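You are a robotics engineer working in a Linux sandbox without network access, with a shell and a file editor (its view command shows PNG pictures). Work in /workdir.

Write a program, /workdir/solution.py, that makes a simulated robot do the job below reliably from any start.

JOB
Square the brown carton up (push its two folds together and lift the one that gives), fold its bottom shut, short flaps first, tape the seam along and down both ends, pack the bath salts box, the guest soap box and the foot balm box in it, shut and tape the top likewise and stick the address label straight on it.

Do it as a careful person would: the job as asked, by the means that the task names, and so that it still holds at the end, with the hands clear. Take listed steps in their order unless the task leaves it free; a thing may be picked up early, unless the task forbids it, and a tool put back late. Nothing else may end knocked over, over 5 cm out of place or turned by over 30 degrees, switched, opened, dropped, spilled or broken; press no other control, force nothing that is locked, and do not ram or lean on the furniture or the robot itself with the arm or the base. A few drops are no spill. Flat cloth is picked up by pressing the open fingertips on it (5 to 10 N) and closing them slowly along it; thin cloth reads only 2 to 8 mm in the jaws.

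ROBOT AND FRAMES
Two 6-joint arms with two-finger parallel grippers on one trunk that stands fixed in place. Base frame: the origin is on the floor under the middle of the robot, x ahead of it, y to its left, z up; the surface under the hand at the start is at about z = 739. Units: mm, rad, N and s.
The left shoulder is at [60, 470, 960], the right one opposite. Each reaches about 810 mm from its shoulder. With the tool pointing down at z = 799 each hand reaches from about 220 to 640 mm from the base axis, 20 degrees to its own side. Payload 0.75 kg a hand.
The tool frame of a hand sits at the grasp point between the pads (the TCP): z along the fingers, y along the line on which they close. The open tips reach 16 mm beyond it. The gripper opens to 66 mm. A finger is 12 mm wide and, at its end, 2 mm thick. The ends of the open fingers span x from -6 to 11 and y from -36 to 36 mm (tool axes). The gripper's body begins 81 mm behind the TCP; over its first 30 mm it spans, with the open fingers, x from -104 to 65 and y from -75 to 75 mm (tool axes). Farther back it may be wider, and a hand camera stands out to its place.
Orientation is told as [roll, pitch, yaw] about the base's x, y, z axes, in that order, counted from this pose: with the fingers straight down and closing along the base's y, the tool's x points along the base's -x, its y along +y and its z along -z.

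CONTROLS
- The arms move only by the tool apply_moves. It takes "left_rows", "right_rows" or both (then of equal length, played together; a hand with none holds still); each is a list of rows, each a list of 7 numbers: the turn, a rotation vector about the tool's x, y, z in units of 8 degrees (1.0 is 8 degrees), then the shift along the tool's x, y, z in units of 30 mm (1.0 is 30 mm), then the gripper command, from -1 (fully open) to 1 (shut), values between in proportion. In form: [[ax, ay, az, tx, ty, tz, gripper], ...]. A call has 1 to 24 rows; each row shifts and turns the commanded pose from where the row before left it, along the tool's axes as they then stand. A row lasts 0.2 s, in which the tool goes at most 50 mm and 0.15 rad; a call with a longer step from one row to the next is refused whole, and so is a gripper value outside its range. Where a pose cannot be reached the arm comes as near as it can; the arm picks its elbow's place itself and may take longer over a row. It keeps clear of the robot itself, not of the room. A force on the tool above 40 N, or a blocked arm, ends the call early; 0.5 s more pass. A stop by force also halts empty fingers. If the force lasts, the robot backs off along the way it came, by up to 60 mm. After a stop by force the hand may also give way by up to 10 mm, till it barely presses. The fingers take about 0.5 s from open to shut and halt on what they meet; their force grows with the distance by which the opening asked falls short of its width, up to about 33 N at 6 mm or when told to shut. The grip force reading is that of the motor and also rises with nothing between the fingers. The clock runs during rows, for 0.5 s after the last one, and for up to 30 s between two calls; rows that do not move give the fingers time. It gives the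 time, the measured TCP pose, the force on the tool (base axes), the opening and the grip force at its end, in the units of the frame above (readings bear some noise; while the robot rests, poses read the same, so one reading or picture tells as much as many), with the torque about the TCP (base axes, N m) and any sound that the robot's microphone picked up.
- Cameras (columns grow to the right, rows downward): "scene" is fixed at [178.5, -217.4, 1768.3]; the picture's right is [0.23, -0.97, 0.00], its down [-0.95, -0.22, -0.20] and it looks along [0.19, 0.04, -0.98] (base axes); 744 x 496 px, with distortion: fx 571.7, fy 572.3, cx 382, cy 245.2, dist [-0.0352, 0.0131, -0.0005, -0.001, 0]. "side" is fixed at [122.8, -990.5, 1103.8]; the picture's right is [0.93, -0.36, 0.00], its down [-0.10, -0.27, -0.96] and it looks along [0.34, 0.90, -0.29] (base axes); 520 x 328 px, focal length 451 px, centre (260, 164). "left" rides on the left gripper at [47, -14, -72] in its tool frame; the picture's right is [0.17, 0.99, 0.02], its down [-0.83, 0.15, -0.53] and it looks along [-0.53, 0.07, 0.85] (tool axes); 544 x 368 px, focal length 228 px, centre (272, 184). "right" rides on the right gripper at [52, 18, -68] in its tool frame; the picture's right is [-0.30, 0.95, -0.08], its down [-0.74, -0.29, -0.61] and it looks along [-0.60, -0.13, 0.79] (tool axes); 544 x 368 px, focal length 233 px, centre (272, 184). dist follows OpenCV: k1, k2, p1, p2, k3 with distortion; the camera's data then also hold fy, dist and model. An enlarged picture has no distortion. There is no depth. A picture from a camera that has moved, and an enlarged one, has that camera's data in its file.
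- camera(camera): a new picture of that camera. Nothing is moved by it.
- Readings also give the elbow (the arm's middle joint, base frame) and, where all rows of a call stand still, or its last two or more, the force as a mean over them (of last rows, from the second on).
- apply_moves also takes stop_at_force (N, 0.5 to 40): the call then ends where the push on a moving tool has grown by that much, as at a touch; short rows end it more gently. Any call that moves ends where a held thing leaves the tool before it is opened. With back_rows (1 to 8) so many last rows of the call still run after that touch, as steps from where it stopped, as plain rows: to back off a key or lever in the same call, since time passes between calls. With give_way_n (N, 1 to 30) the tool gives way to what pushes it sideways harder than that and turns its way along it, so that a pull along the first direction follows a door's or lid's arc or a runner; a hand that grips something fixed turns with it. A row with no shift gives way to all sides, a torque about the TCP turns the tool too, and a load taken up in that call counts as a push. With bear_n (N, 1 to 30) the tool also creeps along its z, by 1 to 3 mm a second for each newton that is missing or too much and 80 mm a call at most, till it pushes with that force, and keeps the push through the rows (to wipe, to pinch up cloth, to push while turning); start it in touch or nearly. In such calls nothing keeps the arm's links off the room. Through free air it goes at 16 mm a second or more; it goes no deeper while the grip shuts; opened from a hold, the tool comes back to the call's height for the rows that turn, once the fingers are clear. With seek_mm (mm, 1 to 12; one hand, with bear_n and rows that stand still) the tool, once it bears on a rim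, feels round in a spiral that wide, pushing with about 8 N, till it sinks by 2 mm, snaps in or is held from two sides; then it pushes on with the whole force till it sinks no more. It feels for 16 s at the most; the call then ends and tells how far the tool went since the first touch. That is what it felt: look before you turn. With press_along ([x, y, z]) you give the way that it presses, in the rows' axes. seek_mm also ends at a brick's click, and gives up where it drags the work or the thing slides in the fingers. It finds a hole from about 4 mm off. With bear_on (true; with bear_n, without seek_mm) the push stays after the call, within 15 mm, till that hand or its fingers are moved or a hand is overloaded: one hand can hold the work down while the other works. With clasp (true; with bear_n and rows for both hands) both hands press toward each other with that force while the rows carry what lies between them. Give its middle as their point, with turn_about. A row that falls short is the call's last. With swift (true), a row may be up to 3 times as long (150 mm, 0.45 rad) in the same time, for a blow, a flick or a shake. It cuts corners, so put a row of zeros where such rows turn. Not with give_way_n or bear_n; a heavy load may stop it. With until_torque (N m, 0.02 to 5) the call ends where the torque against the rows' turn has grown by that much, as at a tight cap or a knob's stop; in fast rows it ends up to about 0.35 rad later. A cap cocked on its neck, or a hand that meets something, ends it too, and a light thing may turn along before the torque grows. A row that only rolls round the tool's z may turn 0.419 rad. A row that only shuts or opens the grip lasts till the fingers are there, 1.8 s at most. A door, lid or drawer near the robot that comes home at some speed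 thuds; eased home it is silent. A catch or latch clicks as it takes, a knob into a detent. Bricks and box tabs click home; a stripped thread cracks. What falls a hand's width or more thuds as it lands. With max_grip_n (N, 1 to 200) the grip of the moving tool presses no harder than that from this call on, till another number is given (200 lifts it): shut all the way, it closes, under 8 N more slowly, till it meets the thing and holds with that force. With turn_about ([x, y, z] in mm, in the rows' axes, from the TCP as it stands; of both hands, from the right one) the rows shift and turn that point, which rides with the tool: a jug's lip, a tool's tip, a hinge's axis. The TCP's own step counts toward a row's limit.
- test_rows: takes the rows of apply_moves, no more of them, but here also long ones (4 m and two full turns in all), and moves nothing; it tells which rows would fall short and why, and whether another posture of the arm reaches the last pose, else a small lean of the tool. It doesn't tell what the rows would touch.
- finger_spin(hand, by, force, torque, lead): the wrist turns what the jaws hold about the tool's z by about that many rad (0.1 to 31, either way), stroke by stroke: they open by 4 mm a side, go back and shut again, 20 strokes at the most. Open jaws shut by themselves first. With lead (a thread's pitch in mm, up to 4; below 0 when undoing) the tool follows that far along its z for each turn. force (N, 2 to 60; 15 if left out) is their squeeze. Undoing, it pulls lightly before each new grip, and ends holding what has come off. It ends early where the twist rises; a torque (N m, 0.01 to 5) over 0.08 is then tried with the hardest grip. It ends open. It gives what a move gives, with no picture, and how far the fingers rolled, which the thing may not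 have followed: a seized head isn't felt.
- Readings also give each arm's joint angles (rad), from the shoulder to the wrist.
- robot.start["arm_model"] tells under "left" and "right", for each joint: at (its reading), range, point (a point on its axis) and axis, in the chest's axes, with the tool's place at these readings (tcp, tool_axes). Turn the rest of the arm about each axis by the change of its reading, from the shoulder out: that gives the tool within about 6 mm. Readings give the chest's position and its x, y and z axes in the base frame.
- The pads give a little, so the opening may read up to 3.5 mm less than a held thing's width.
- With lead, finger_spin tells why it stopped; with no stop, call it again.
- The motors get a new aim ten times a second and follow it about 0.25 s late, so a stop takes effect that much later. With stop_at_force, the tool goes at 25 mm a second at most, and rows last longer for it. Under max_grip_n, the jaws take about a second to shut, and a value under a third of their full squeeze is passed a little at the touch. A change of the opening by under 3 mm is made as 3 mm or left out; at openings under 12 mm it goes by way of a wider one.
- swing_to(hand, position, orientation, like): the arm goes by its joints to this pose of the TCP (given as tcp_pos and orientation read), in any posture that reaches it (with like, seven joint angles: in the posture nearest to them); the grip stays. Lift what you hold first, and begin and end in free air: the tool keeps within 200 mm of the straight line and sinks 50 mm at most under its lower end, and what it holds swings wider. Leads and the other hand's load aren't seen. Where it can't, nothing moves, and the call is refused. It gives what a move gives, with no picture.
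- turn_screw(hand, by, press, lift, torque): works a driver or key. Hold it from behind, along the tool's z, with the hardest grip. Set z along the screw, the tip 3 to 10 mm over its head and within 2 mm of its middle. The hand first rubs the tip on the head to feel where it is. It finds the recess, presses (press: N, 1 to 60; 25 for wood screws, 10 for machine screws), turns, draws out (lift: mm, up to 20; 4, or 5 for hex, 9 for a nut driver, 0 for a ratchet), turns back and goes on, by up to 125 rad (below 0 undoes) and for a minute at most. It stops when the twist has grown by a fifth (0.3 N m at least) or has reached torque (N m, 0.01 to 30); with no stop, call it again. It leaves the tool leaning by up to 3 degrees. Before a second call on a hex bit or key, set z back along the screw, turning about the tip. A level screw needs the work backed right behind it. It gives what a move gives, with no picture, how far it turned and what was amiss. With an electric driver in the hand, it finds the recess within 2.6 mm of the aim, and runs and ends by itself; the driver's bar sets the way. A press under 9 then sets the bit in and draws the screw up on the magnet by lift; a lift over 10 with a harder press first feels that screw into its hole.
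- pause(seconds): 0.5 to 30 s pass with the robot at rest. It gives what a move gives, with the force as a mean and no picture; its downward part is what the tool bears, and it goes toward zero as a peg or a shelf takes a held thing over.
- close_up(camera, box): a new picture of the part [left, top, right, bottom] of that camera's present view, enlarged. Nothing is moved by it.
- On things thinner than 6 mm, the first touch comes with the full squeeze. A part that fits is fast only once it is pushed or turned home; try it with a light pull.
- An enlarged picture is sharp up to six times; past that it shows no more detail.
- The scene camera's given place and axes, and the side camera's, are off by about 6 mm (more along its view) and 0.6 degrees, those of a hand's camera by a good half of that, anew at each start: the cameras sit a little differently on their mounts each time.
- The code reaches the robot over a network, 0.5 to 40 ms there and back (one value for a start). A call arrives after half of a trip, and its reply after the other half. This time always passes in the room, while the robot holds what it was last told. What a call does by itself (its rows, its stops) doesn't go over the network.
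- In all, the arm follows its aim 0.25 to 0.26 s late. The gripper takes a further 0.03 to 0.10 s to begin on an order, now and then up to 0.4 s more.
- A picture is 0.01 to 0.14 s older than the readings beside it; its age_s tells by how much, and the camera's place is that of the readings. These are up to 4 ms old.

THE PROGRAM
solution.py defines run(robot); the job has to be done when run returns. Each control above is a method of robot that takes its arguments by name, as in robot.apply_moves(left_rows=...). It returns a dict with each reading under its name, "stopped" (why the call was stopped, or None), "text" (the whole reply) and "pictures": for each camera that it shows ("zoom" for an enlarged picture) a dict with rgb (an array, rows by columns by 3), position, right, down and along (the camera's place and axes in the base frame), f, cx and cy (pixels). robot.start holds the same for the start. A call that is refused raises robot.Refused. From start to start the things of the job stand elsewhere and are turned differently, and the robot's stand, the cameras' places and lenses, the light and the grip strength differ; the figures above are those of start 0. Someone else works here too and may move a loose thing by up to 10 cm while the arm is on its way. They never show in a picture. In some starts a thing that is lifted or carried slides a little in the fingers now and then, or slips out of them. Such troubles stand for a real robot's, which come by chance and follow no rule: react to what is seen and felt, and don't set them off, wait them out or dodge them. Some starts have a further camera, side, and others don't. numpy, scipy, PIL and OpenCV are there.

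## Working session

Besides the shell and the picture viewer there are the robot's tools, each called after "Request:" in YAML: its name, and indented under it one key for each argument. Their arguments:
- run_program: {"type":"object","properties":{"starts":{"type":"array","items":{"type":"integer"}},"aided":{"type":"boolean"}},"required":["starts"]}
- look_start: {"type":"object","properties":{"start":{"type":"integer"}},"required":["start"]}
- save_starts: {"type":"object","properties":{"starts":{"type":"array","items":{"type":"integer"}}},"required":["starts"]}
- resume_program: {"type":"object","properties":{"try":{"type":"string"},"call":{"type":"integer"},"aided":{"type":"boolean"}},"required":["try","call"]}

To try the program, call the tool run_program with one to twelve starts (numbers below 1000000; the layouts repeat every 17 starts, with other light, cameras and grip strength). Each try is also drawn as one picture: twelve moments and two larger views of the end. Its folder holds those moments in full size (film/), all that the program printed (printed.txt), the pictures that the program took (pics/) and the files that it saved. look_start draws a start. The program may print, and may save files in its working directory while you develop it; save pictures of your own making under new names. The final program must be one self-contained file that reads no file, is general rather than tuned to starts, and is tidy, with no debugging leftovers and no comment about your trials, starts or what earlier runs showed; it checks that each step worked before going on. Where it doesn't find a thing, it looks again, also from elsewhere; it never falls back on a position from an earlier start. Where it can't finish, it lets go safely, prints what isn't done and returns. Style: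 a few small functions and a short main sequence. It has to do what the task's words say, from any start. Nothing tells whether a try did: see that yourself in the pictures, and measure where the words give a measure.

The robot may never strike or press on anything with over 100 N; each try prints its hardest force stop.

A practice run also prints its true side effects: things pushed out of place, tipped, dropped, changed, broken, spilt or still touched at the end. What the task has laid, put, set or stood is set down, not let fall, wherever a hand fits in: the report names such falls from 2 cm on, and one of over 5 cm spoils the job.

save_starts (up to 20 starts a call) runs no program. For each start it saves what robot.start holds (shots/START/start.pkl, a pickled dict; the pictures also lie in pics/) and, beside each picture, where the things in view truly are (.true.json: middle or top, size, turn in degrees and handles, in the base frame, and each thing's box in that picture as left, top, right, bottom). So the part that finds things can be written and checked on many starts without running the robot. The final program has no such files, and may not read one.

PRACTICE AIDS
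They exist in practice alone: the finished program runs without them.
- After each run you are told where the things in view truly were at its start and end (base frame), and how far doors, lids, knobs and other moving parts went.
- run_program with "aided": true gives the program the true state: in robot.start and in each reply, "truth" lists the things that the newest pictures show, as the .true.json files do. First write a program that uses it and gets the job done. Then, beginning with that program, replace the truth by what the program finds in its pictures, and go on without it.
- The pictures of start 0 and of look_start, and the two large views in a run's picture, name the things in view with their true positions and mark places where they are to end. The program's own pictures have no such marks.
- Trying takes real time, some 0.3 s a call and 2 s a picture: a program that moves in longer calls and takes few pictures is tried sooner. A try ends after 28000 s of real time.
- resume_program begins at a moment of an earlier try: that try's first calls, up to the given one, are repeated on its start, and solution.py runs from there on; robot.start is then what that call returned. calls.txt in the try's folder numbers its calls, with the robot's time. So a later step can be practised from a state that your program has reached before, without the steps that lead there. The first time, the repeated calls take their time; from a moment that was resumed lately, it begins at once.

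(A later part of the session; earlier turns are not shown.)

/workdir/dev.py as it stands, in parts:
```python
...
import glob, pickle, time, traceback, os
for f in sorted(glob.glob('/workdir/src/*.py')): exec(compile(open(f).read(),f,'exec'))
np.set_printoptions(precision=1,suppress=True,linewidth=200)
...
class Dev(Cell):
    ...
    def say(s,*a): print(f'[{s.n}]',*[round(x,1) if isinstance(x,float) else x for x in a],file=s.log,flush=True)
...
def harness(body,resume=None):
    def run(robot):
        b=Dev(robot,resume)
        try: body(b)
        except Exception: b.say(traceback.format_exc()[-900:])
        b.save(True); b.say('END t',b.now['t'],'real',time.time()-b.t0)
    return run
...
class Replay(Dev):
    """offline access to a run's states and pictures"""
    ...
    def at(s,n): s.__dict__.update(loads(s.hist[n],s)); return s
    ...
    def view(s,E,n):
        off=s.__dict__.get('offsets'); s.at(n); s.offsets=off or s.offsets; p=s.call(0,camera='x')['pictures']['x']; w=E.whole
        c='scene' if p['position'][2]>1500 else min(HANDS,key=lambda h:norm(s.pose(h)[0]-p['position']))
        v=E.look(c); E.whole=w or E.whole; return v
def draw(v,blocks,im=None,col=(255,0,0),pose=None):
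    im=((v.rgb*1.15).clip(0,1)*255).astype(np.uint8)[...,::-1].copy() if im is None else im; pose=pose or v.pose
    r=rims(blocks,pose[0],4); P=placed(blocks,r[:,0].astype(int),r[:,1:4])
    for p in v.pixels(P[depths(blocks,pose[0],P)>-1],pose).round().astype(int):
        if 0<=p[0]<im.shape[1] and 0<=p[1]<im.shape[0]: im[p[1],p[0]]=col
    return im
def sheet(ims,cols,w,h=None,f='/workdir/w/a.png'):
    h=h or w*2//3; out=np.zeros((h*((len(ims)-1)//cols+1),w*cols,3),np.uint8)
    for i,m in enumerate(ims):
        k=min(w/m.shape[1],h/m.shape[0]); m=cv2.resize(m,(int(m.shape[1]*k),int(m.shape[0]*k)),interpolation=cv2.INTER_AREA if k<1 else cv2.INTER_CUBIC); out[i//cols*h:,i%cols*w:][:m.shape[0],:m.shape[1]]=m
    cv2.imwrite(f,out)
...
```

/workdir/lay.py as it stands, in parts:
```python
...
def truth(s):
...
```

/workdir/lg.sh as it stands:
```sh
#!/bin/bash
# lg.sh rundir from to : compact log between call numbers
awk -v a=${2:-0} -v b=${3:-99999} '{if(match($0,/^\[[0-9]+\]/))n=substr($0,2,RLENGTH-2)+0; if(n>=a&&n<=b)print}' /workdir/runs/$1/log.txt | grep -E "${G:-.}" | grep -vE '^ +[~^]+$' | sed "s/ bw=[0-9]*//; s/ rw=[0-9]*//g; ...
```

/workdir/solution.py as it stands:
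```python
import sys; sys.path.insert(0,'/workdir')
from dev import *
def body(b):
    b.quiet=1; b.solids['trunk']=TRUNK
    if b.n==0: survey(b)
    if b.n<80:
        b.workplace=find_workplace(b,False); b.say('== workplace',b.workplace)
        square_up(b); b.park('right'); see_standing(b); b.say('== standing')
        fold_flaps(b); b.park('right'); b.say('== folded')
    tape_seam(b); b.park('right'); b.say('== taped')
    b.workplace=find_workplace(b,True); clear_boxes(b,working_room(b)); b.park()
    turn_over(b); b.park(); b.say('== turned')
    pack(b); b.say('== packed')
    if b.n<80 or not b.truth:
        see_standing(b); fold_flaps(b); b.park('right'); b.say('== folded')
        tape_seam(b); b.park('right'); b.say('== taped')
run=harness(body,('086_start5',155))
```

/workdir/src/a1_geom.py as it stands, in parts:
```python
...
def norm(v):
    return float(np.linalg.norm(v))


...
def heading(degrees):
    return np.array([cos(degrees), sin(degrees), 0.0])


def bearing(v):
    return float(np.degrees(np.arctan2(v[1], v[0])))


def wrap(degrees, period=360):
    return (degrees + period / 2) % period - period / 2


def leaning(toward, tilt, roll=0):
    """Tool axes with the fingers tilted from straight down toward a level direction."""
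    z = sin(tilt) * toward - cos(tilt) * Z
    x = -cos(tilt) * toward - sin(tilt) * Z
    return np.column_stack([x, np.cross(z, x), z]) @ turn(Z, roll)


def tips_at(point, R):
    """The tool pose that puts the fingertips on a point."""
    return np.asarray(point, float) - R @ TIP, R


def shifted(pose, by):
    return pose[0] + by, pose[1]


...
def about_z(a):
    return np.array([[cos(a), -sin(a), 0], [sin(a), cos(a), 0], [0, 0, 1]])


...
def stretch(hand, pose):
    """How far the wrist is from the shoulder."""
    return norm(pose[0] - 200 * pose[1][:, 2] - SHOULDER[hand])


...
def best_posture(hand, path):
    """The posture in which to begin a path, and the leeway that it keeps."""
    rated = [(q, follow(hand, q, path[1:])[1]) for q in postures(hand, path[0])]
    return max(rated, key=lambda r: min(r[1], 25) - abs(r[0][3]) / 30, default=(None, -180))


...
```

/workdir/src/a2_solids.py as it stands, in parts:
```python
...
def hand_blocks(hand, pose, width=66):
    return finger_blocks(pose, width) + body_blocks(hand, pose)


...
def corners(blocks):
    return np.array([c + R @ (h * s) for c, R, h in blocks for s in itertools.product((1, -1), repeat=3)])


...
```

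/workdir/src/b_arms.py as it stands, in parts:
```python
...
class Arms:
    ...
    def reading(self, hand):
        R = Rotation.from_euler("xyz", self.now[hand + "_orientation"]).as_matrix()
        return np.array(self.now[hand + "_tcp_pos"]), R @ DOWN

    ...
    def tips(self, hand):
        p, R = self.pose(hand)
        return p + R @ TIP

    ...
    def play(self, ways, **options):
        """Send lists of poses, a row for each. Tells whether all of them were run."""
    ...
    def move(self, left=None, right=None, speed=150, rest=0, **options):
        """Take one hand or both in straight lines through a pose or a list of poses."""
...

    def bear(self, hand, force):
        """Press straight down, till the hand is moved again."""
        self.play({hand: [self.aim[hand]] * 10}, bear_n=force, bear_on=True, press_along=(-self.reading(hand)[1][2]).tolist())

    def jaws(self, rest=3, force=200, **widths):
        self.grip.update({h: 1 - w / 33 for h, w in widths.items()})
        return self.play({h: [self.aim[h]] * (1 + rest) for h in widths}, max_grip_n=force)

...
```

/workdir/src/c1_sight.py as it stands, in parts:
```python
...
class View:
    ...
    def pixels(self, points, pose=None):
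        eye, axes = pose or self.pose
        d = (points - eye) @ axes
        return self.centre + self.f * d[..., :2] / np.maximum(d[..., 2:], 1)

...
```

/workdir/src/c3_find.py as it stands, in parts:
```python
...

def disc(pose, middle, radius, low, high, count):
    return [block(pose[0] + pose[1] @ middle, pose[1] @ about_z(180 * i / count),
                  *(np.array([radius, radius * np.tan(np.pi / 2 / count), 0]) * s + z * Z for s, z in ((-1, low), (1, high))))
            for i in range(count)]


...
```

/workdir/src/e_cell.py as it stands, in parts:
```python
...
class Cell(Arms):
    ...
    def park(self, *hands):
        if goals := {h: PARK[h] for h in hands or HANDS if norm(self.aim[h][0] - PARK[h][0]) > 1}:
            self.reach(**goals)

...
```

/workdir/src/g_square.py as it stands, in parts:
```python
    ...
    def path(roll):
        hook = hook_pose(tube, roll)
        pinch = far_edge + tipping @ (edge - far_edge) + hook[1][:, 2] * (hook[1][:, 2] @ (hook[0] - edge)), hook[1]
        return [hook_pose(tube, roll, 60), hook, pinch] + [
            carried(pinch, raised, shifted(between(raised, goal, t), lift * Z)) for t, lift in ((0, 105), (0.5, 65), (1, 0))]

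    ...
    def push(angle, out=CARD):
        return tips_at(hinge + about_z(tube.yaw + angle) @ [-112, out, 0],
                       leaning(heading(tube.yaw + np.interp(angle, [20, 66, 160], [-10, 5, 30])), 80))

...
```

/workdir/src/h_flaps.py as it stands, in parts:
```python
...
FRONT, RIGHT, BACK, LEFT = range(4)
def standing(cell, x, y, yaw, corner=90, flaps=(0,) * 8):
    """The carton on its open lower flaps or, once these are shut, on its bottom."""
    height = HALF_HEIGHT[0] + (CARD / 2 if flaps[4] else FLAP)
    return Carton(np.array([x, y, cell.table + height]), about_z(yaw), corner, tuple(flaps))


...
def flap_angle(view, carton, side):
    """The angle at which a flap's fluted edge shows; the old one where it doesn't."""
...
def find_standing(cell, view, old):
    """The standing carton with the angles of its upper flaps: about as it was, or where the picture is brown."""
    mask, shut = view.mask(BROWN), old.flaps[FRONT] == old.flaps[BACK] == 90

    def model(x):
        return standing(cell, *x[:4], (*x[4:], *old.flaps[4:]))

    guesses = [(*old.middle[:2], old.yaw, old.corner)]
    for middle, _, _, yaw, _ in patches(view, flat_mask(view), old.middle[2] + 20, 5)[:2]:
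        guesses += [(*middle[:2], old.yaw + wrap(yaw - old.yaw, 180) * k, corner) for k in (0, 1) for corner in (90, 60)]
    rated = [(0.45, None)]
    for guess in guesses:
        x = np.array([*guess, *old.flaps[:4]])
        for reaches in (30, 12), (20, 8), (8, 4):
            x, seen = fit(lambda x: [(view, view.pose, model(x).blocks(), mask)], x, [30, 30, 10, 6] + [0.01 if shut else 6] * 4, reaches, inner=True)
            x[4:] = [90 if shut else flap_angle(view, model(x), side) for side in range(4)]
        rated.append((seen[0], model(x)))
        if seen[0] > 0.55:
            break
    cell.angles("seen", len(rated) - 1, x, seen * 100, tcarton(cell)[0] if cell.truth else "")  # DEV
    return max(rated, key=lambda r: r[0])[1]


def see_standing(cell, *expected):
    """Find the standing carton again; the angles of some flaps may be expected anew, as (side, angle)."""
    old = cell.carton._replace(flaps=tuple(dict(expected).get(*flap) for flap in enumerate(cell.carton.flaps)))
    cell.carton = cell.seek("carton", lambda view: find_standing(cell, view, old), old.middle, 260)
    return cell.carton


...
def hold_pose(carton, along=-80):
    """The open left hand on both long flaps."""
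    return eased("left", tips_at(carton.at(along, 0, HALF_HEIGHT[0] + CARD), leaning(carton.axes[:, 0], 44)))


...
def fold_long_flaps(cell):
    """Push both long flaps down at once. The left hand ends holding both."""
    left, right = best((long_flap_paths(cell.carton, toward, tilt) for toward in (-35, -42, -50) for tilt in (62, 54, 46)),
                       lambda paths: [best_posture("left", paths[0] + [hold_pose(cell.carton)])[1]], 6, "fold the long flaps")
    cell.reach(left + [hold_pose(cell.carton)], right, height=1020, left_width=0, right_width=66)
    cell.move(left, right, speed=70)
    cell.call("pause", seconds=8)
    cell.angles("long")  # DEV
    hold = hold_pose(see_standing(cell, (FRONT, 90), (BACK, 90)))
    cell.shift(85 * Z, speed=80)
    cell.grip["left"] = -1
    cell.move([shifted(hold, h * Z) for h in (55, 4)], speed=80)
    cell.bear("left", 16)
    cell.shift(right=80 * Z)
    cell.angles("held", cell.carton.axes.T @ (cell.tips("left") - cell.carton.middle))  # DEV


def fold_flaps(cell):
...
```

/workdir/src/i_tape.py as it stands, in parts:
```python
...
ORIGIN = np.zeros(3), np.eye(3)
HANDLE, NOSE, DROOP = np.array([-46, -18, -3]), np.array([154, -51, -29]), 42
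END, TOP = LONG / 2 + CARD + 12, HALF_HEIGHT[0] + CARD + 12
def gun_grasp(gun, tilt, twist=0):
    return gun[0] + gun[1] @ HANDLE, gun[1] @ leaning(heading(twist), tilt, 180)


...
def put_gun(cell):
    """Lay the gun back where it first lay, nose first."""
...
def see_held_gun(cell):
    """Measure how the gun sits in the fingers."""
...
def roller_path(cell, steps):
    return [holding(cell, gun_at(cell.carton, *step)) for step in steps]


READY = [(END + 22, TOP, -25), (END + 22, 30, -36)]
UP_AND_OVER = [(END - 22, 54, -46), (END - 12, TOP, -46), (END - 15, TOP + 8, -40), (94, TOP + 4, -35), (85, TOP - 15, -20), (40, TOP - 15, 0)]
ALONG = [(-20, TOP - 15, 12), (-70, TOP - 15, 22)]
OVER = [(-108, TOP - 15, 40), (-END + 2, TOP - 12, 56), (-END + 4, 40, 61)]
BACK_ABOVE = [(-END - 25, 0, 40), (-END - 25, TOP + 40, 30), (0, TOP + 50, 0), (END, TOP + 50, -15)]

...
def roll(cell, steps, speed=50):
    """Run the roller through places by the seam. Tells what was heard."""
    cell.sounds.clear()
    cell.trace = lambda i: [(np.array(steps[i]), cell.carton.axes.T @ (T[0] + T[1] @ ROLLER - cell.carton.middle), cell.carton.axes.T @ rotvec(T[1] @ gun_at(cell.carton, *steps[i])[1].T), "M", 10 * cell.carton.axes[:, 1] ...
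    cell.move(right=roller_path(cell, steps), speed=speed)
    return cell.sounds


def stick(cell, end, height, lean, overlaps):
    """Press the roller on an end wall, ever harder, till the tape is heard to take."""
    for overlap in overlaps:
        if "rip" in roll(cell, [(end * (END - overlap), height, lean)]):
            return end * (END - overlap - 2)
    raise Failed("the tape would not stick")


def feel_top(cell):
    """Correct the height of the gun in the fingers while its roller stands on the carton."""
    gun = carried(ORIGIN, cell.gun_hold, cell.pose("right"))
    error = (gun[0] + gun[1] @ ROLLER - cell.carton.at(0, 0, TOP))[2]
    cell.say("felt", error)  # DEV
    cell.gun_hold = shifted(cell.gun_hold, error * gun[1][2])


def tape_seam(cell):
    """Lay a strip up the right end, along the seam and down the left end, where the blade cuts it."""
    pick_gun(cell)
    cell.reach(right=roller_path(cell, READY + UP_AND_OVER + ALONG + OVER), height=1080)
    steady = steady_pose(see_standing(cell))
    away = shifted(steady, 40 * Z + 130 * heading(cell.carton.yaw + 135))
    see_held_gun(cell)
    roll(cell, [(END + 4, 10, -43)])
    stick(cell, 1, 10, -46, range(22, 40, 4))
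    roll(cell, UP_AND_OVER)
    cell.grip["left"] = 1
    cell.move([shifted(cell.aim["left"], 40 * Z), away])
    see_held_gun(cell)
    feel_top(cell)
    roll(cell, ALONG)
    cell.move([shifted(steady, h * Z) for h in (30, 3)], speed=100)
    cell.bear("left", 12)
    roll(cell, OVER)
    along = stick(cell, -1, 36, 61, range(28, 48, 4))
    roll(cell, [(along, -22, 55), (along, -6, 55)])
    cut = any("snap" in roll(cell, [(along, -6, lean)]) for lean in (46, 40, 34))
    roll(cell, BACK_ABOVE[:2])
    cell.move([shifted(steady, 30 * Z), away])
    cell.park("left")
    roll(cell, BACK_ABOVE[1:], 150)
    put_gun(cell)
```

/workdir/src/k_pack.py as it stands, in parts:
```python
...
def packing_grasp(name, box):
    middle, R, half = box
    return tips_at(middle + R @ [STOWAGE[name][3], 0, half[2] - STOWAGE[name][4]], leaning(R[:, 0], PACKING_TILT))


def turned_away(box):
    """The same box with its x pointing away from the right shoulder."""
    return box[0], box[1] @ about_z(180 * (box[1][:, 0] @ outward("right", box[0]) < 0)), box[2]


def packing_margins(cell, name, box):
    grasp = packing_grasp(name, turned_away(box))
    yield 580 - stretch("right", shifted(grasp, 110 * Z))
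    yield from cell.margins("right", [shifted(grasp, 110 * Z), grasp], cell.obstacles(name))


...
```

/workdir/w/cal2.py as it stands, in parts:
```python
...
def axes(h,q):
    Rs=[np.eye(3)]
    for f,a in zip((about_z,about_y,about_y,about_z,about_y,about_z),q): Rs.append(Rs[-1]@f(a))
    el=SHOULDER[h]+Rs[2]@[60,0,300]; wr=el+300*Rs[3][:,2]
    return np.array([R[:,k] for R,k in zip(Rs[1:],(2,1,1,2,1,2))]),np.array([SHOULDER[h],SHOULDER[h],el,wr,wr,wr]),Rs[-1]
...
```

```bash
cd /workdir && cat w/v.py; cat w/r1.py; python3 w/v.py 092_start5 213 216 219 234; python3 w/r1.py 092_start5 169 197
```

```text
"""usage: v.py rundir n1 n2 ... : show saved pictures (no args: list)"""
import sys; sys.path[:0]=['/workdir']
from dev import *
r=Replay(sys.argv[1]); ns=[int(a) for a in sys.argv[2:]]
if not ns: print(r.pics); sys.exit()
ims=[]
for n in ns:
    n=r.pics[n] if n<0 else n
    im=pickle.load(open(f'{r.d}/p{n:04d}.pkl','rb'))['rgb'][...,::-1].copy(); cv2.putText(im,str(n),(5,25),0,0.9,(0,0,255),2); ims.append(im)
W=int(os.environ.get('W',440)); sheet(ims,min(len(ims),int(os.environ.get('C',3))),W,int(W*max(i.shape[0]/i.shape[1] for i in ims)))
import sys; sys.path.insert(0,'/workdir')
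from dev import *
r=Replay(sys.argv[1])
for n in range(int(sys.argv[2]),int(sys.argv[3])):
    if n in r.hist:
        r.at(n)
        if r.gun_hold is None or r.truth['red tape gun']['n']!=n: continue
        C=r.carton; loc=lambda g:C.axes.T@(g[0]+g[1]@ROLLER-C.middle)
        est=carried(ORIGIN,r.gun_hold,r.pose('right')); aim=carried(ORIGIN,r.gun_hold,r.aim['right']); T=tgun(r)
        t=tcarton(r); A=np.array(t[1:4]); 
        print(n,'aim',loc(aim).round(),'est',loc(est).round(),'true',loc(T).round(),'trueC',(A@(T[0]+T[1]@ROLLER-t[0])).round(),'F',(C.axes.T@r.now['right_force']).round(),'M',(10*C.axes.T@r.now['right_moment']).round())
169 aim [146.  15.  63.] est [149.  14.  62.] true [152.  29.  68.] trueC [149.  24.  64.] F [-6. -7. -7.] M [ 0. -2. -1.]
170 aim [130.   0.  10.] est [132.  -4.   7.] true [135.   9.  11.] trueC [133.   4.   8.] F [-8. -6. -5.] M [-0. -4. -1.]
171 aim [104.   0.  10.] est [122.  -6.   3.] true [129.  10.   1.] trueC [127.   4.  -2.] F [14.  7. -5.] M [-1. -6.  2.]
172 aim [104.   0.  54.] est [119.  -6.  47.] true [128.  10.  44.] trueC [126.   5.  40.] F [ 4.  1. -8.] M [ 2. -6. -1.]
173 aim [114.  -0.  66.] est [116.  -3.  64.] true [124.   9.  60.] trueC [122.   4.  57.] F [-9. -7. -7.] M [ 1. -2. -1.]
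174 aim [111.   0.  74.] est [114.  -1.  75.] true [123.  13.  70.] trueC [121.   8.  67.] F [10.  8. -2.] M [ 0. -0.  1.]
175 aim [94.  0. 70.] est [95. -1. 70.] true [104.  14.  68.] trueC [101.   9.  65.] F [ 9.  7. -2.] M [0. 0. 1.]
176 aim [85.  0. 51.] est [86.  5. 62.] true [85. 13. 67.] trueC [83.  8. 64.] F [5. 6. 2.] M [-0.  4.  1.]
177 aim [40.  0. 51.] est [41.  6. 62.] true [39.  8. 67.] trueC [36.  4. 64.] F [3. 7. 2.] M [-1.  2.  0.]
178 aim [40.  0. 51.] est [41.  7. 62.] true [39.  8. 67.] trueC [37.  4. 64.] F [2. 6. 2.] M [-1.  3.  0.]
179 aim [35. -0. 55.] est [37.  6. 66.] true [39.  8. 67.] trueC [37.  4. 64.] F [2. 6. 2.] M [-1.  3.  0.]
180 aim [-20.  -0.  51.] est [-18.   9.  67.] true [-16.   7.  67.] trueC [-19.   4.  63.] F [ 2. -4.  1.] M [ 2. -0.  1.]
181 aim [-70.   0.  51.] est [-62.   5.  65.] true [-56.   5.  67.] trueC [-59.   2.  64.] F [ 2. -4.  0.] M [ 1. -2.  1.]
182 aim [-70.   0.  51.] est [-63.   4.  65.] true [-57.   1.  67.] trueC [-60.   3.  64.] F [ 3. -4.  2.] M [-1. -3.  0.]
183 aim [-70.   0.  51.] est [-63.   5.  65.] true [-57.   1.  67.] trueC [-60.   3.  64.] F [ 3. -4.  2.] M [ 0. -3.  0.]
184 aim [-108.    0.   51.] est [-101.    1.   62.] true [-94.  -2.  66.] trueC [-97.   1.  63.] F [ 5. -5. -0.] M [-0. -3.  2.]
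185 aim [-124.    0.   54.] est [-127.   -3.   51.] true [-125.   -7.   52.] trueC [-128.    1.   49.] F [ 7. -5. -6.] M [0. 4. 1.]
186 aim [-122.    0.   40.] est [-125.   -3.   37.] true [-124.   -7.   38.] trueC [-127.    1.   35.] F [ 4. -4. -4.] M [ 0.  4. -1.]
187 aim [-98.  -0.  36.] est [-119.   -3.   31.] true [-122.   -8.   26.] trueC [-125.    0.   23.] F [-11.   6.  -4.] M [-0.  7. -2.]
188 aim [-94.   0.  36.] est [-117.   -3.   31.] true [-123.   -6.   22.] trueC [-126.    2.   19.] F [-12.   6.  -5.] M [-1.  7. -1.]
189 aim [-90.  -0.  36.] est [-114.   -2.   32.] true [-122.   -7.   21.] trueC [-125.    2.   18.] F [-10.   5.  -6.] M [-0.  9. -1.]
190 aim [-88.  -0. -22.] est [-110.    1.  -23.] true [-121.   -8.  -35.] trueC [-125.    0.  -39.] F [-11.   6.  -4.] M [ 1.  3. -2.]
191 aim [-88.  -0.  -6.] est [-109.    0.  -14.] true [-123.  -10.  -27.] trueC [-127.   -1.  -31.] F [-4.  2. -9.] M [ 1. 10.  2.]
192 aim [-88.   0.  -6.] est [-113.    2.   -4.] true [-129.   -7.  -16.] trueC [-132.    1.  -19.] F [-11.   7.  -3.] M [ 2.  4. -0.]
193 aim [-88.  -0.  -6.] est [-118.    2.   -3.] true [-134.   -9.  -11.] trueC [-138.    1.  -14.] F [-10.   6.  -2.] M [ 1.  5. -0.]
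194 aim [-88.   0.  -6.] est [-123.    5.   -1.] true [-140.   -5.   -7.] trueC [-143.    5.  -11.] F [-11.   6.   0.] M [ 1.  5. -1.]
195 aim [-151.   -0.    0.] est [-157.   -0.   -2.] true [-174.   -9.  -12.] trueC [-178.    2.  -16.] F [ 6. -5. -5.] M [1. 4. 1.]
196 aim [-151.    0.  106.] est [-156.    1.  105.] true [-174.   -5.   98.] trueC [-177.    5.   95.] F [-2.  2. -7.] M [ 2.  2. -0.]
```

View /workdir/w/a.png

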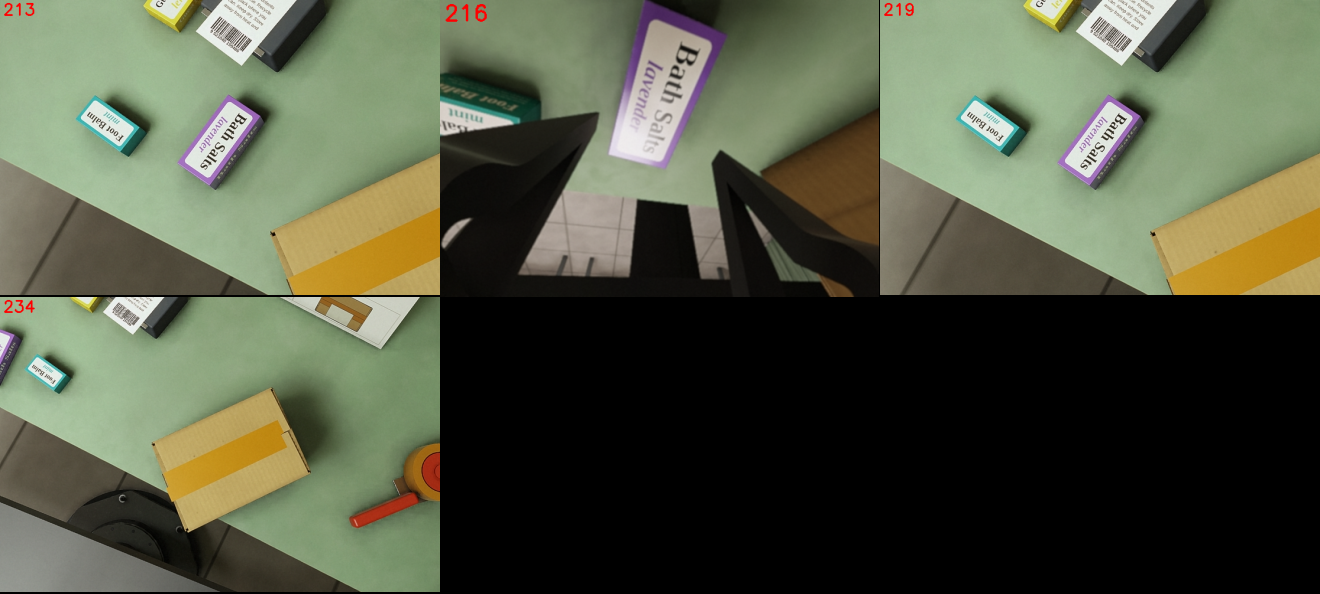

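```bash
cd /workdir && for r in 086_start1 086_start13 086_start5 087_start5; do echo == $r; G='rip|snap|\] M' ./lg.sh $r 0 999 | head -17 | cut -c1-70 | tr '\n' ';'; echo; done; ls runs | tail -12; grep -n "UP_AND_OVER =" runs/08[5-7]*/solution.py | head
```

```text
== 086_start1
[202] [129 10 -43] [124 10 15] [2 1 -0] M -2 btf=2;[203] rip;[203] [107 10 -46] [123 8 9] [3 -2 -2] M -6 btf=2;[204] rip;[204] [103 54 -46] [101 8 62] [2 0 -0] M -2 btf=2;[205] [113 66 -46] [109 10 72] [3 0 -0] M -1 btf=2;[206] [110 74 -40] [105 12 81] [3 0 -0] M -0 btf=2;[207] [94 70 -35] [89 11 75] [2 0 -0] M 0 btf=2;[208] [85 51 -20] [79 11 58] [2 1 -1] M 3 btf=2;[209] rip rip;[209] [40 51 0] [36 9 57] [2 0 -1] M 3 btf=2;[212] rip rip;[212] [-20 51 12] [-17 10 58] [3 -0 -0] M 1 btf=2;[213] rip;[213] [-70 51 22] [-55 10 58] [2 -3 1] M -1;[216] rip;[216] [-108 51 40] [-95 12 58] [2 -2 0] M 1;
== 086_start13
[182] [129 10 -43] [126 4 19] [2 0 -0] M -3 btf=2;[183] rip;[183] [107 10 -46] [124 0 16] [3 -2 -1] M -7 btf=2;[184] rip;[184] [103 54 -46] [111 -0 61] [2 -1 -1] M -2 btf=2 | [362 -229 860 -4;[185] [113 66 -46] [110 0 74] [2 -0 0] M -2 btf=2;[186] [110 74 -40] [105 3 85] [2 -0 0] M -0 btf=2;[187] [94 70 -35] [87 4 82] [2 0 0] M 0 btf=2;[188] [85 51 -20] [77 8 63] [2 0 -0] M 2 btf=2;[189] rip;[189] [40 51 0] [36 3 63] [2 0 -0] M 2 btf=2;[192] rip rip;[192] [-20 51 12] [-15 6 63] [2 -0 -0] M 0 btf=2;[193] rip;[193] [-70 51 22] [-55 3 63] [1 -2 -0] M -0 btf=2;[194] rip;[196] [-108 51 40] [-94 2 64] [1 -2 -1] M 2 btf=-2 | [343 -249 860 -50;
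== 086_start5
[169] [129 10 -43] [129 16 14] [4 -0 -0] M -6 btf=4;[170] rip;[170] [107 10 -46] [124 17 7] [4 -3 -1] M -8 btf=4;[171] rip;[171] [103 54 -46] [121 12 49] [5 -3 -0] M -9 btf=4;[172] [113 66 -46] [117 12 67] [3 -1 -0] M -2 btf=3;[173] [110 74 -40] [96 16 82] [3 0 0] M 0 btf=3;[174] [94 70 -35] [82 16 75] [3 0 0] M 0 btf=3;[175] rip;[175] [85 51 -20] [66 16 66] [2 3 -0] M 5 btf=3;[176] rip rip;[176] [40 51 0] [30 9 66] [0 2 -0] M 3 btf=3;[179] rip;[179] [-20 51 12] [-12 5 66] [-0 -0 0] M -0 btf=3;[180] rip;[180] [-70 51 22] [-39 2 67] [-2 -6 1] M -5 btf=2;[183] rip;
== 087_start5

083_start0
084_start0
085_start0
086_start1
086_start13
086_start5
087_start5
088_start5
089_start5
090_start5
091_start5
092_start5
```

```bash
cd /workdir && python3 - <<'E'
import re
def sub(f,a,b):
    s=open(f).read(); assert s.count(a)==1,(f,a,s.count(a)); open(f,'w').write(s.replace(a,b))
sub('src/h_flaps.py','''old.flaps[BACK] == 90

''','''old.flaps[BACK] == 90
    bent = [angle != 0 and not shut for angle in old.flaps[:4]]

''')
sub('src/h_flaps.py','[30, 30, 10, 6] + [0.01 if shut else 6] * 4','[30, 30, 10, 6, *np.where(bent, 6, 0.01 if shut else 1)]')
sub('src/h_flaps.py','[90 if shut else flap_angle(view, model(x), side) for side in range(4)]','[flap_angle(view, model(x), side) if bent[side] else 90 * shut for side in range(4)]')
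sub('src/b_arms.py','''    def bear(self, hand, force):
        """Press straight down, till the hand is moved again."""
        self.play({hand: [self.aim[hand]] * 10}, bear_n=force, bear_on=True, press_along=(-self.reading(hand)[1][2]).tolist())
''','''    def bear(self, hand, force):
        """Press straight down where the hand touches, or with 0 stop doing so."""
        before = self.push[hand]
        for share in 0.5, 1:
            self.push[hand] = before + share * (-force * Z - before)
            self.play({hand: [self.aim[hand]] * 2})
''')
sub('src/h_flaps.py','for h in (55, 4)]','for h in (55, -2)]')
sub('src/h_flaps.py','cell.bear("left", 16)','cell.bear("left", 14)')
sub('src/i_tape.py','''UP_AND_OVER = [(END - 22, 54, -46), (END - 12, TOP, -46), (END - 15, TOP + 8, -40), (94, TOP + 4, -35), (85, TOP - 15, -20), (40, TOP - 15, 0)]''',
'''UP_AND_OVER = [(END - 22, 54, -46), (END - 12, TOP, -46), (END - 15, TOP + 7, -36), (96, TOP + 4, -20), (92, TOP - 15, -12), (40, TOP - 15, 0)]''')
s=open('src/i_tape.py').read()
s=s[:s.index('    stick(cell, 1, 10')]+'''    along = stick(cell, 1, 10, -46, range(22, 40, 4))
    roll(cell, [(along, 10, -46), (along, 42, -46)] + UP_AND_OVER)
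    cell.bear("left", 0)
    cell.grip["left"] = 1
    cell.move([shifted(cell.aim["left"], 40 * Z), away])
    see_held_gun(cell)
    feel_top(cell)
    roll(cell, ALONG)
    cell.move([shifted(steady, h * Z) for h in (30, -2)], speed=100)
    cell.bear("left", 11)
    roll(cell, OVER)
    along = stick(cell, -1, 44, 61, range(30, 48, 4))
    roll(cell, [(along, 44, 61), (along, 10, 58), (along, 14, 55)])
    cut = any("snap" in roll(cell, [(along, 14, lean)]) for lean in (46, 40, 34))
    roll(cell, BACK_ABOVE[:2])
    cell.bear("left", 0)
    cell.move([shifted(steady, 30 * Z), away])
    cell.park("left")
    roll(cell, BACK_ABOVE[1:], 150)
    put_gun(cell)
'''
s=s.replace('return end * (END - overlap - 2)','return end * (END - overlap - 4 - 2 * end)').replace('(-END - 25, 0, 40)','(-END - 25, 14, 40)')
open('src/i_tape.py','w').write(s)
E
cat > sub.py <<'E'
def sub(f,a,b):
    f='/workdir/src/'+f+'.py' if '.' not in f else f
    s=open(f).read(); assert s.count(a)==1,(f,a[:60],s.count(a)); open(f,'w').write(s.replace(a,b))
def fun(f,name,new):
    """replace a top-level function (or method if name starts with spaces)"""
    import re
    f='/workdir/src/'+f+'.py'; s=open(f).read(); ind=name[:len(name)-len(name.lstrip())]
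    m=re.search(r'^%sdef %s\(.*?(?=^ {0,%d}\S|\Z)'%(ind,name.strip(),len(ind)),s,re.S|re.M); assert m,name
    m2=re.compile(r'^ {0,%d}\S'%len(ind),re.M).search(s,s.index('\n',m.start())); end=m2.start() if m2 else len(s)
    tail=s[m.start():end]; tail=tail[len(tail.rstrip('\n')):]
    open(f,'w').write(s[:m.start()]+(new.strip('\n')+tail if new else '')+s[end:])
E
cat > solution.py <<'E'
import sys; sys.path.insert(0,'/workdir')
from dev import *
def body(b):
    b.quiet=1; b.solids['trunk']=TRUNK
    b.carton=b.carton._replace(flaps=(0,)*4+(90,)*4)
    see_standing(b); fold_flaps(b); b.park('right'); b.say('== folded')
    tape_seam(b); b.park('right'); b.say('== taped')
    see_standing(b)
run=harness(body,('092_start5',464))
E
cat dry.py | head -75; export OMP_NUM_THREADS=1; python3 dry.py | tail -20
```

```text
"""dry run of solution.py on an ideal robot with blind (stubbed) vision. usage: dry.py  (resume state)  |  import: mock(cell)"""
import sys,os,re,pickle,inspect; sys.path.insert(0,'/workdir'); os.makedirs('/workdir/w/dry',exist_ok=True); os.chdir('/workdir/w/dry')
import dev
from dev import *
class FV:
    pose=(np.array([200,-200,1700.]),np.eye(3)); hiding=[]
    def mask(s,c): return 0
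dev.fit=lambda sc,guess,*a,**k:(np.array(guess,float),np.ones(4))
_pin,_sl=dev.pin_ledge,dev.see_lying
dev.pin_ledge=lambda c,a:c.move([pin_pose(flat_frame(c,c.flat),a,0,h) for h in (45,4)])
dev.see_lying=lambda c,angles,f:_sl(c,[19] if len(angles)>1 else angles,f)
dev.patches=lambda *a:[]
dev.flap_angle=lambda v,c,s:c.flaps[s]
dev.Eyes.look=dev.Eyes.around=lambda *a,**k:FV()
class Mock:
    Refused=ValueError
    def __init__(s,c):
        s.c=c; s.now=dict(c.now); s.aim=dict(c.sent); s.q={h:c.joints(h)-c.offsets[h] for h in HANDS}; s.bad={}; s.t=0; s.hold=2.5
        dev.find_box=lambda v,name,floor:c.solids[name][0]; dev.find_gun=lambda v,t:c.gun; dev.find_label=lambda v,h:c.label
    def flag(s,kind,val):
        st=[f'{f.function}:{f.lineno}' for f in inspect.stack(0) if '/src/' in f.filename and 'b_arms' not in f.filename or f.function=='body'][:2]
        k=(kind,'<'.join(st)); s.bad[k]=min(s.bad.get(k,999),val)
    def apply_moves(s,**kw):
        for i in range(max(len(kw.get(h+'_rows',[])) for h in HANDS)):
            s.t+=.2
            for h in HANDS:
                if h+'_rows' not in kw: continue
                p,R=s.aim[h]; r=np.array(kw[h+'_rows'][i]); assert norm(r[:3])*8<=8.6 and norm(r[3:6])*30<=50
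                s.aim[h]=p,R=p+R@r[3:6]*30,R@turn(r[:3],8); q=nearest(h,(p,R),s.q[h])
                if q is None: s.flag(h+' far',598-norm(p-200*R[:,2]-SHOULDER[h]))
                else:
                    s.q[h]=q; room=min(*(q-LIMITS[:,0]),*(LIMITS[:,1]-q))
                    if room<0: s.flag(h+' j%d'%(1+np.argmin(np.minimum(q-LIMITS[:,0],LIMITS[:,1]-q))),room)
                q=np.radians(s.q[h]*([-1,1,1,-1,1,-1] if h=='left' else 1)); w=33*(1-r[6])
                fs=[f.function for f in inspect.stack(0)] if w<1 else []
                if w<1: w=50 if 'pick_box' in fs else 21 if 'pick_gun' in fs else s.now[h+'_grip_width'] if s.now[h+'_grip_width'] in(50,21) else 2.5
                s.now.update({h+'_tcp_pos':list(p),h+'_orientation':list(Rotation.from_matrix(R@DOWN).as_euler('xyz')),h+'_grip_width':w,h+'_joint angles':list(np.insert(q,2,0))})
                if i%2==0 and r[:6].any():
                    B=hand_blocks(h,(p,R),w); o=HANDS[h=='left']
                    g=gap(B,hand_blocks(o,s.aim[o],s.now[o+'_grip_width']))
                    if g<int(os.environ.get('AA',14)): s.flag('arm-arm',g)
                    for k,b in s.c.solids.items():
                        g=gap(B[8:] if k in BOXES or k=='gun' else B,b)
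                        if g<(16 if k=='trunk' else 3): s.flag(h+' '+k,g)
        return {**s.now,'t':s.t,'text':'t: heard: rip, snap','stopped':None}
    def pause(s,seconds): s.t+=seconds; return {**s.now,'t':s.t,'text':'t:','stopped':None}
    def swing_to(s,**k): return s.pause(0)
    def report(s): return '; '.join(f'{k[0]} {v:.0f} {k[1]}' for k,v in s.bad.items())
def go(b):
    n=b.n; b.robot=Mock(b); b.zoom=b.snap=b.save=lambda *a,**k:None; b.truth={}; err=''
    try: solution.body(b)
    except Failed as e:
        tb=e.__traceback__; fs=[]
        while tb: fs.append(tb); tb=tb.tb_next
        err='FAILED '+str(e)+' '+'<'.join(f'{f.tb_frame.f_code.co_name}:{f.tb_lineno}' for f in fs[:-4:-1]); L=fs[-1].tb_frame.f_locals
        if 'goals' in L:
            for h,p in as_paths(L['left'],L['right']).items():
                q=L['goals'][h][0]
                for i,x in enumerate(p):
                    q=None if q is None else nearest(h,x,q)
                    if q is None or leeway(q)<0: err+=f' {h}[{i}] {None if q is None else q.round()} {stretch(h,x):.0f}'; break
    except Exception: err=traceback.format_exc()[-700:]
    if os.environ.get('ALL'): print(open('log.txt').read())
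    return 't=%.0f calls=%d '%(b.robot.t,b.n-n)+b.robot.report()+' '+err
def layout(k):
    b=Dev.__new__(Dev); b.__dict__.update(pickle.load(open('/workdir/w/cells.pkl','rb'))[k].__dict__); b.eyes.arms=b; b.gun_home=b.gun
    b.n=1; b.log=open('log.txt','w'); return f'{k}: '+go(b)
if __name__=='__main__':
    import solution, multiprocessing
    m=re.search(r"harness\(body,\('(\w+)',(\d+)\)",open('/workdir/solution.py').read())
    if m and len(sys.argv)<2: print(go(Dev(None,(m[1],int(m[2])))))
    else:
        for r in multiprocessing.Pool(2).imap(layout,[int(a) for a in sys.argv[1:]] or range(17)): print(r)
t=75 calls=52  FAILED a place is out of reach reach:141<fold_long_flaps:157<fold_flaps:178 left[10] [-62.  35.  92.  26.  11. -31.] 463
```

```bash
cd /workdir && export OMP_NUM_THREADS=1 && python3 - <<'E'
from sub import *
sub('h_flaps','leaning(carton.axes[:, 0], 44)','leaning(heading(carton.yaw - 32), 48)')
E
python3 dry.py | tail -20
```

```text
t=187 calls=105 arm-arm 11 fold_long_flaps:162<fold_flaps:178; right far -7 roll:118<tape_seam:156 
```

```bash
cd /workdir && export OMP_NUM_THREADS=1 && python3 - <<'E'
from sub import *
sub('i_tape','(END, TOP + 50, -15)','(90, TOP + 55, -8)')
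E
python3 dry.py | tail -20
```

```text
t=184 calls=104 arm-arm 11 fold_long_flaps:162<fold_flaps:178; right far -7 roll:118<tape_seam:156 
```

```bash
cd /workdir && sed -n 150,160p src/i_tape.py; cat > w/q.py <<'E'
import sys; sys.path.insert(0,'/workdir')
from dev import *
r=Replay('092_start5').at(464); r.gun_hold=shifted(gun_grasp(ORIGIN, DROOP), [-10, 0, -4])
print(r.carton.middle,r.carton.yaw)
for s in READY+[(END-28,10,-46)]+UP_AND_OVER+ALONG+OVER+[(-90,44,61),(-90,10,58),(-90,14,34)]+BACK_ABOVE: p=roller_path(r,[s])[0]; print(np.round(s),round(stretch('right',p)),best_posture('right',[p])[0])
E
python3 w/q.py
```

```text
    cell.move([shifted(cell.aim["left"], 40 * Z), away])
    see_held_gun(cell)
    feel_top(cell)
    roll(cell, ALONG)
    cell.move([shifted(steady, h * Z) for h in (30, -2)], speed=100)
    cell.bear("left", 11)
    roll(cell, OVER)
    along = stick(cell, -1, 44, 61, range(30, 48, 4))
    roll(cell, [(along, 44, 61), (along, 10, 58), (along, 14, 55)])
    cut = any("snap" in roll(cell, [(along, 14, lean)]) for lean in (46, 40, 34))
    roll(cell, BACK_ABOVE[:2])
[ 402.3 -127.8  781.8] -55.64843074747516
[148.  66. -25.] 441 [ -0.   12.5  98.   57.9  50.4 -54.5]
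[148.  30. -36.] 447 [ -5.6  23.8  96.1  68.2  57.  -62.4]
[ 98.  10. -46.] 431 [ -4.6  29.5 100.6  78.   59.3 -67.9]
[104.  54. -46.] 441 [ -5.2  25.1  97.9  73.9  61.5 -60.2]
[114.  66. -46.] 450 [ -6.2  25.   95.5  72.2  63.1 -57.7]
[111.  73. -36.] 437 [ -1.7  16.2  98.9  66.2  55.6 -55.5]
[ 96.  70. -20.] 414 [ 10.    4.7 105.1  52.6  40.4 -47.8]
[ 92.  51. -12.] 398 [ 17.1   1.8 109.1  43.5  30.9 -42.3]
[40. 51.  0.] 392 [ 37.2  -1.8 110.7  -5.3  23.3   6.7]
[-20.  51.  12.] 418 [ 58.    3.6 104.1 -44.5  37.4  46. ]
[-70.  51.  22.] 461 [ 71.5  14.   92.1 -53.9  53.4  53.1]
[-108.   51.   40.] 531 [ 83.4  34.   68.9 -61.2  74.2  47.3]
[-124.   54.   56.] 583 [ 88.9  54.3  42.9 -68.   88.5  33.8]
[-122.   40.   61.] 591 [ 89.8  61.2  36.5 -70.8  90.9  30.9]
[-90  44  61] 566 [ 88.   52.4  53.1 -71.3  86.7  37.7]
[-90  10  58] 556 [ 87.4  51.9  58.1 -70.3  83.4  43.8]
[-90  14  34] 492 [ 79.7  28.2  82.7 -61.7  64.1  56.5]
[-151.   14.   40.] 554 [ 86.4  43.5  59.  -60.8  76.9  48.5]
[-151.  106.   30.] 555 [ 82.8  30.5  58.8 -53.2  76.4  41.3]
[  0. 116.   0.] 433 [ 43.9  -3.7 100.1 -12.   36.6  16.1]
[ 90. 121.  -8.] 435 [ 21.   -2.8  99.6  24.6  39.2 -22.7]
```

```bash
cd /workdir && export OMP_NUM_THREADS=1 && cat w/t.py; cat > w/q.py <<'E'
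import sys; sys.path.insert(0,'/workdir')
from dev import *
r=Replay('092_start5').at(464); r.gun_hold=shifted(gun_grasp(ORIGIN, 46), [-12, 0, -10])
for up in 0,1:
 for yaw in -56,-48,-40:
  for x in 390,410,430:
    o=[]
    for y in -200,-180,-160,-140:
        r.carton=C=standing(r,x,y,yaw,90,(90,)*4+(90*up,)*4)
        o.append([int(stretch('right',roller_path(r,[s])[0])) for s in((END+4,10,-46),(-END+4,40,61))]+[int(stretch('left',tips_at(C.at(0, 48, 54), leaning(heading(yaw - 45), 62)))),int(stretch('left',tips_at(C.at(0, 55, 54), leaning(heading(yaw - 35), 66))))])
    print(up,yaw,x,o)
E
python3 w/q.py
```

```text
import sys; sys.path.insert(0,'/workdir')
import dev; from dev import *
ob=dev.best
def nb(o,m,e,w):
    c=ob(o,m,e,w); M=np.array(list(m(c))); print(c,{i:round(v) for i,v in enumerate(M) if v<12},end=' '); return c
dev.best=nb
for k,c in pickle.load(open('/workdir/w/cells.pkl','rb')).items() if 0 else enumerate([pickle.load(open('/workdir/w/cells.pkl','rb'))[k] for k in range(17)]):
    c.solids['trunk']=TRUNK; print(k,end=' ')
    for u in 0,1:
        try: find_workplace(c,u)
        except Failed: print('FAIL',end=' ')
    print()
0 -56 390 [[483, 552, 613, 584], [478, 571, 598, 569], [474, 591, 584, 554], [470, 610, 570, 540]]
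0 -56 410 [[502, 552, 627, 597], [497, 572, 612, 582], [493, 591, 598, 568], [490, 611, 584, 554]]
0 -56 430 [[521, 553, 640, 611], [516, 573, 626, 596], [512, 592, 613, 582], [509, 612, 599, 569]]
0 -48 390 [[530, 506, 587, 560], [526, 525, 572, 545], [523, 545, 557, 529], [520, 564, 543, 514]]
0 -48 410 [[549, 505, 600, 573], [545, 524, 585, 557], [542, 544, 571, 543], [540, 563, 557, 528]]
0 -48 430 [[568, 505, 613, 586], [564, 524, 599, 571], [561, 544, 585, 556], [559, 563, 571, 542]]
0 -40 390 [[574, 458, 564, 540], [572, 477, 549, 524], [570, 496, 533, 509], [569, 515, 518, 493]]
0 -40 410 [[593, 456, 577, 552], [591, 475, 561, 537], [589, 494, 547, 521], [588, 513, 532, 506]]
0 -40 430 [[613, 454, 590, 565], [610, 474, 575, 549], [609, 493, 560, 534], [608, 512, 546, 520]]
1 -56 390 [[470, 539, 611, 583], [465, 559, 596, 568], [460, 579, 582, 554], [457, 599, 568, 539]]
1 -56 410 [[489, 539, 625, 597], [484, 559, 610, 582], [480, 579, 596, 568], [477, 599, 582, 554]]
1 -56 430 [[508, 540, 638, 610], [504, 560, 624, 596], [499, 580, 610, 582], [496, 600, 597, 568]]
1 -48 390 [[518, 492, 585, 560], [514, 512, 570, 544], [511, 532, 555, 529], [508, 551, 540, 514]]
1 -48 410 [[537, 491, 598, 572], [533, 511, 583, 557], [530, 531, 569, 542], [528, 550, 554, 528]]
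1 -48 430 [[557, 491, 611, 585], [553, 510, 597, 570], [550, 530, 583, 556], [548, 550, 569, 542]]
1 -40 390 [[563, 442, 562, 540], [560, 462, 546, 524], [559, 482, 531, 508], [557, 501, 516, 493]]
1 -40 410 [[583, 440, 575, 552], [580, 460, 559, 536], [578, 480, 544, 521], [577, 499, 530, 506]]
1 -40 430 [[603, 439, 587, 564], [600, 458, 572, 549], [598, 478, 558, 534], [597, 498, 543, 519]]
```

```bash
cd /workdir && export OMP_NUM_THREADS=1 && python3 - <<'E'
from sub import *
sub('c3_find','''def disc(''','''def refind_box(view, name, box, floor):
    """A box that stands about where it stood, with its true size; a part of its outline will do."""
    near, mask = np.zeros((2, *view.hue.shape), np.uint8)
    cv2.fillConvexPoly(near, cv2.convexHull(view.pixels(corners([(*box[:2], box[2] + [16, 16, 2])])).astype(np.int32)), 1)
    coloured = cv2.findNonZero(cv2.morphologyEx(near * view.mask(BOXES[name][0]), cv2.MORPH_OPEN, np.ones((3, 3))))
    if coloured is None:
        return None
    cv2.fillConvexPoly(mask, cv2.convexHull(coloured), 1)

    def model(x):
        return np.r_[x[:2], floor + x[3] * box[2][2]], about_z(x[2]), x[3] * box[2]

    x, seen = fit(lambda x: [(view, view.pose, [model(x)], mask)], [*box[0][:2], bearing(box[1][:, 0]), 1], [8, 8, 8, 0.03], (14, 6, 3), step=3)
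    refind_box.dbg = x, seen, model(x), mask  # DEV
    return model(x) if seen[0] > 0.55 else None


def disc(''')
E
cat > w/q.py <<'E'
import sys; sys.path.insert(0,'/workdir')
from dev import *
r=Replay('092_start5').at(464); ims=[]
for n in r.pics:
    if n<210 or pickle.load(open(f'{r.d}/p{n:04d}.pkl','rb'))['position'][2]>1500: continue
    r.at(n); v=r.view(r.eyes,n)
    name=min((k for k in BOXES if r.solids[k]),key=lambda k:norm(r.solids[k][0][0]-r.tips(v.camera))); box=r.solids[name][0]
    refind_box(v,name,box,r.table); x,seen,m,mask=refind_box.dbg; t=r.truth[name+' box']
    print(n,v.camera[0],name[-5:],'prior',(box[0]-t['centre'])[:2],'fit',m[0]-t['centre'],round(wrap(x[2]-t['yaw'],90),1),2*m[2][0],t['size'][0],seen*100)
    ims.append(draw(v,[m]))
sheet(ims[:3]+ims[7:8]+ims[9:],3,330)
E
python3 w/q.py
```

```text
216 l salts prior [-3.3 -1.1] fit [-3.4 -1.  -4.6] -0.3 109.94349624187352 111.0 [99.]
270 l salts prior [-0.8 -0.7] fit [-2.3 -0.8 -4.6] -0.2 110.33752394896338 111.0 [100.]
290 r salts prior [-3.4 -0.4] fit [-2.   3.5 -3.9] 0.4 113.94597145196377 111.0 [100.]
296 r salts prior [-3.4 -0.4] fit [-2.2  3.4 -3.9] 0.4 114.02707227136031 111.0 [100.]
302 r salts prior [-3.4 -0.3] fit [-2.2  3.7 -3.9] 0.5 113.96494050535206 111.0 [100.]
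308 r salts prior [-3.4 -0.3] fit [-2.4  3.4 -3.9] 0.4 113.98371182976177 111.0 [100.]
314 r salts prior [-3.4 -0.3] fit [-1.8  3.7 -4. ] 0.5 113.725628741367 111.0 [100.]
340 l  soap prior [ 15.2 -54.2] fit [ 15.2 -54.2  -4.6] -2.2 80.00000018078035 81.0 [0.]
346 l  soap prior [-2.  -2.7] fit [-2.7 -0.9 -4.4] -0.4 81.38705475768873 81.0 [89.5]
367 l  soap prior [-2.2 -0.1] fit [-3.2 -0.9 -4.4] -0.3 81.03831201535263 81.0 [97.2]
390 l  soap prior [-3.3 -0.2] fit [-3.9 -0.7 -4.3] -0.1 81.871970691276 81.0 [81.1]
409 r  soap prior [-2.4 -0.6] fit [-0.3  2.8 -4.2] 0.5 82.13013506526237 81.0 [100.]
426 l  balm prior [-1.6 -0.2] fit [-2.9 -0.9 -4.4] -0.5 75.80233838758502 76.0 [100.]
441 r  balm prior [-2.3  0.1] fit [-1.2  4.8 -4.3] 0.4 76.52520902158867 76.0 [100.]
```

```bash
cd /workdir && export OMP_NUM_THREADS=1 && cat > w/q.py <<'E'
import sys; sys.path.insert(0,'/workdir')
from dev import *
r=Replay('092_start5')
for n,name in (287,'bath salts'),(365,'guest soap'),(388,'guest soap'),(406,'guest soap'),(438,'foot balm'):
    r.at(n); b=r.solids[name][0]; g=packing_grasp(name,turned_away(b)); print(n,b[0],bearing(b[1][:,0])//1,np.array(list(packing_margins(r,name,b))),{k:round(gap(hand_blocks('right',g),s)) for k,s in r.solids.items() if s and gap(hand_blocks('right',g),s)<40})
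E
python3 w/q.py
```

```text
287 [358.6  78.6 749.4] 75.0 [11.9 17.1 21.6  5.9] {'bath salts': 7, 'carton': 6}
365 [363.8 100.9 744.4] 61.0 [ 4.6 14.9 21.1  5.5] {'guest soap': 7, 'carton': 5}
388 [361.7  95.8 744.4] 62.0 [ 9.9 16.3 21.1  1.6] {'guest soap': 7, 'carton': 2}
406 [362.6  97.4 744.4] 61.0 [ 8.2 15.9 21.1  2. ] {'guest soap': 7, 'carton': 2}
438 [342.7 101.1 747.4] 78.0 [10.4 16.9 34.5 15.7] {'foot balm': 13, 'carton': 16}
```

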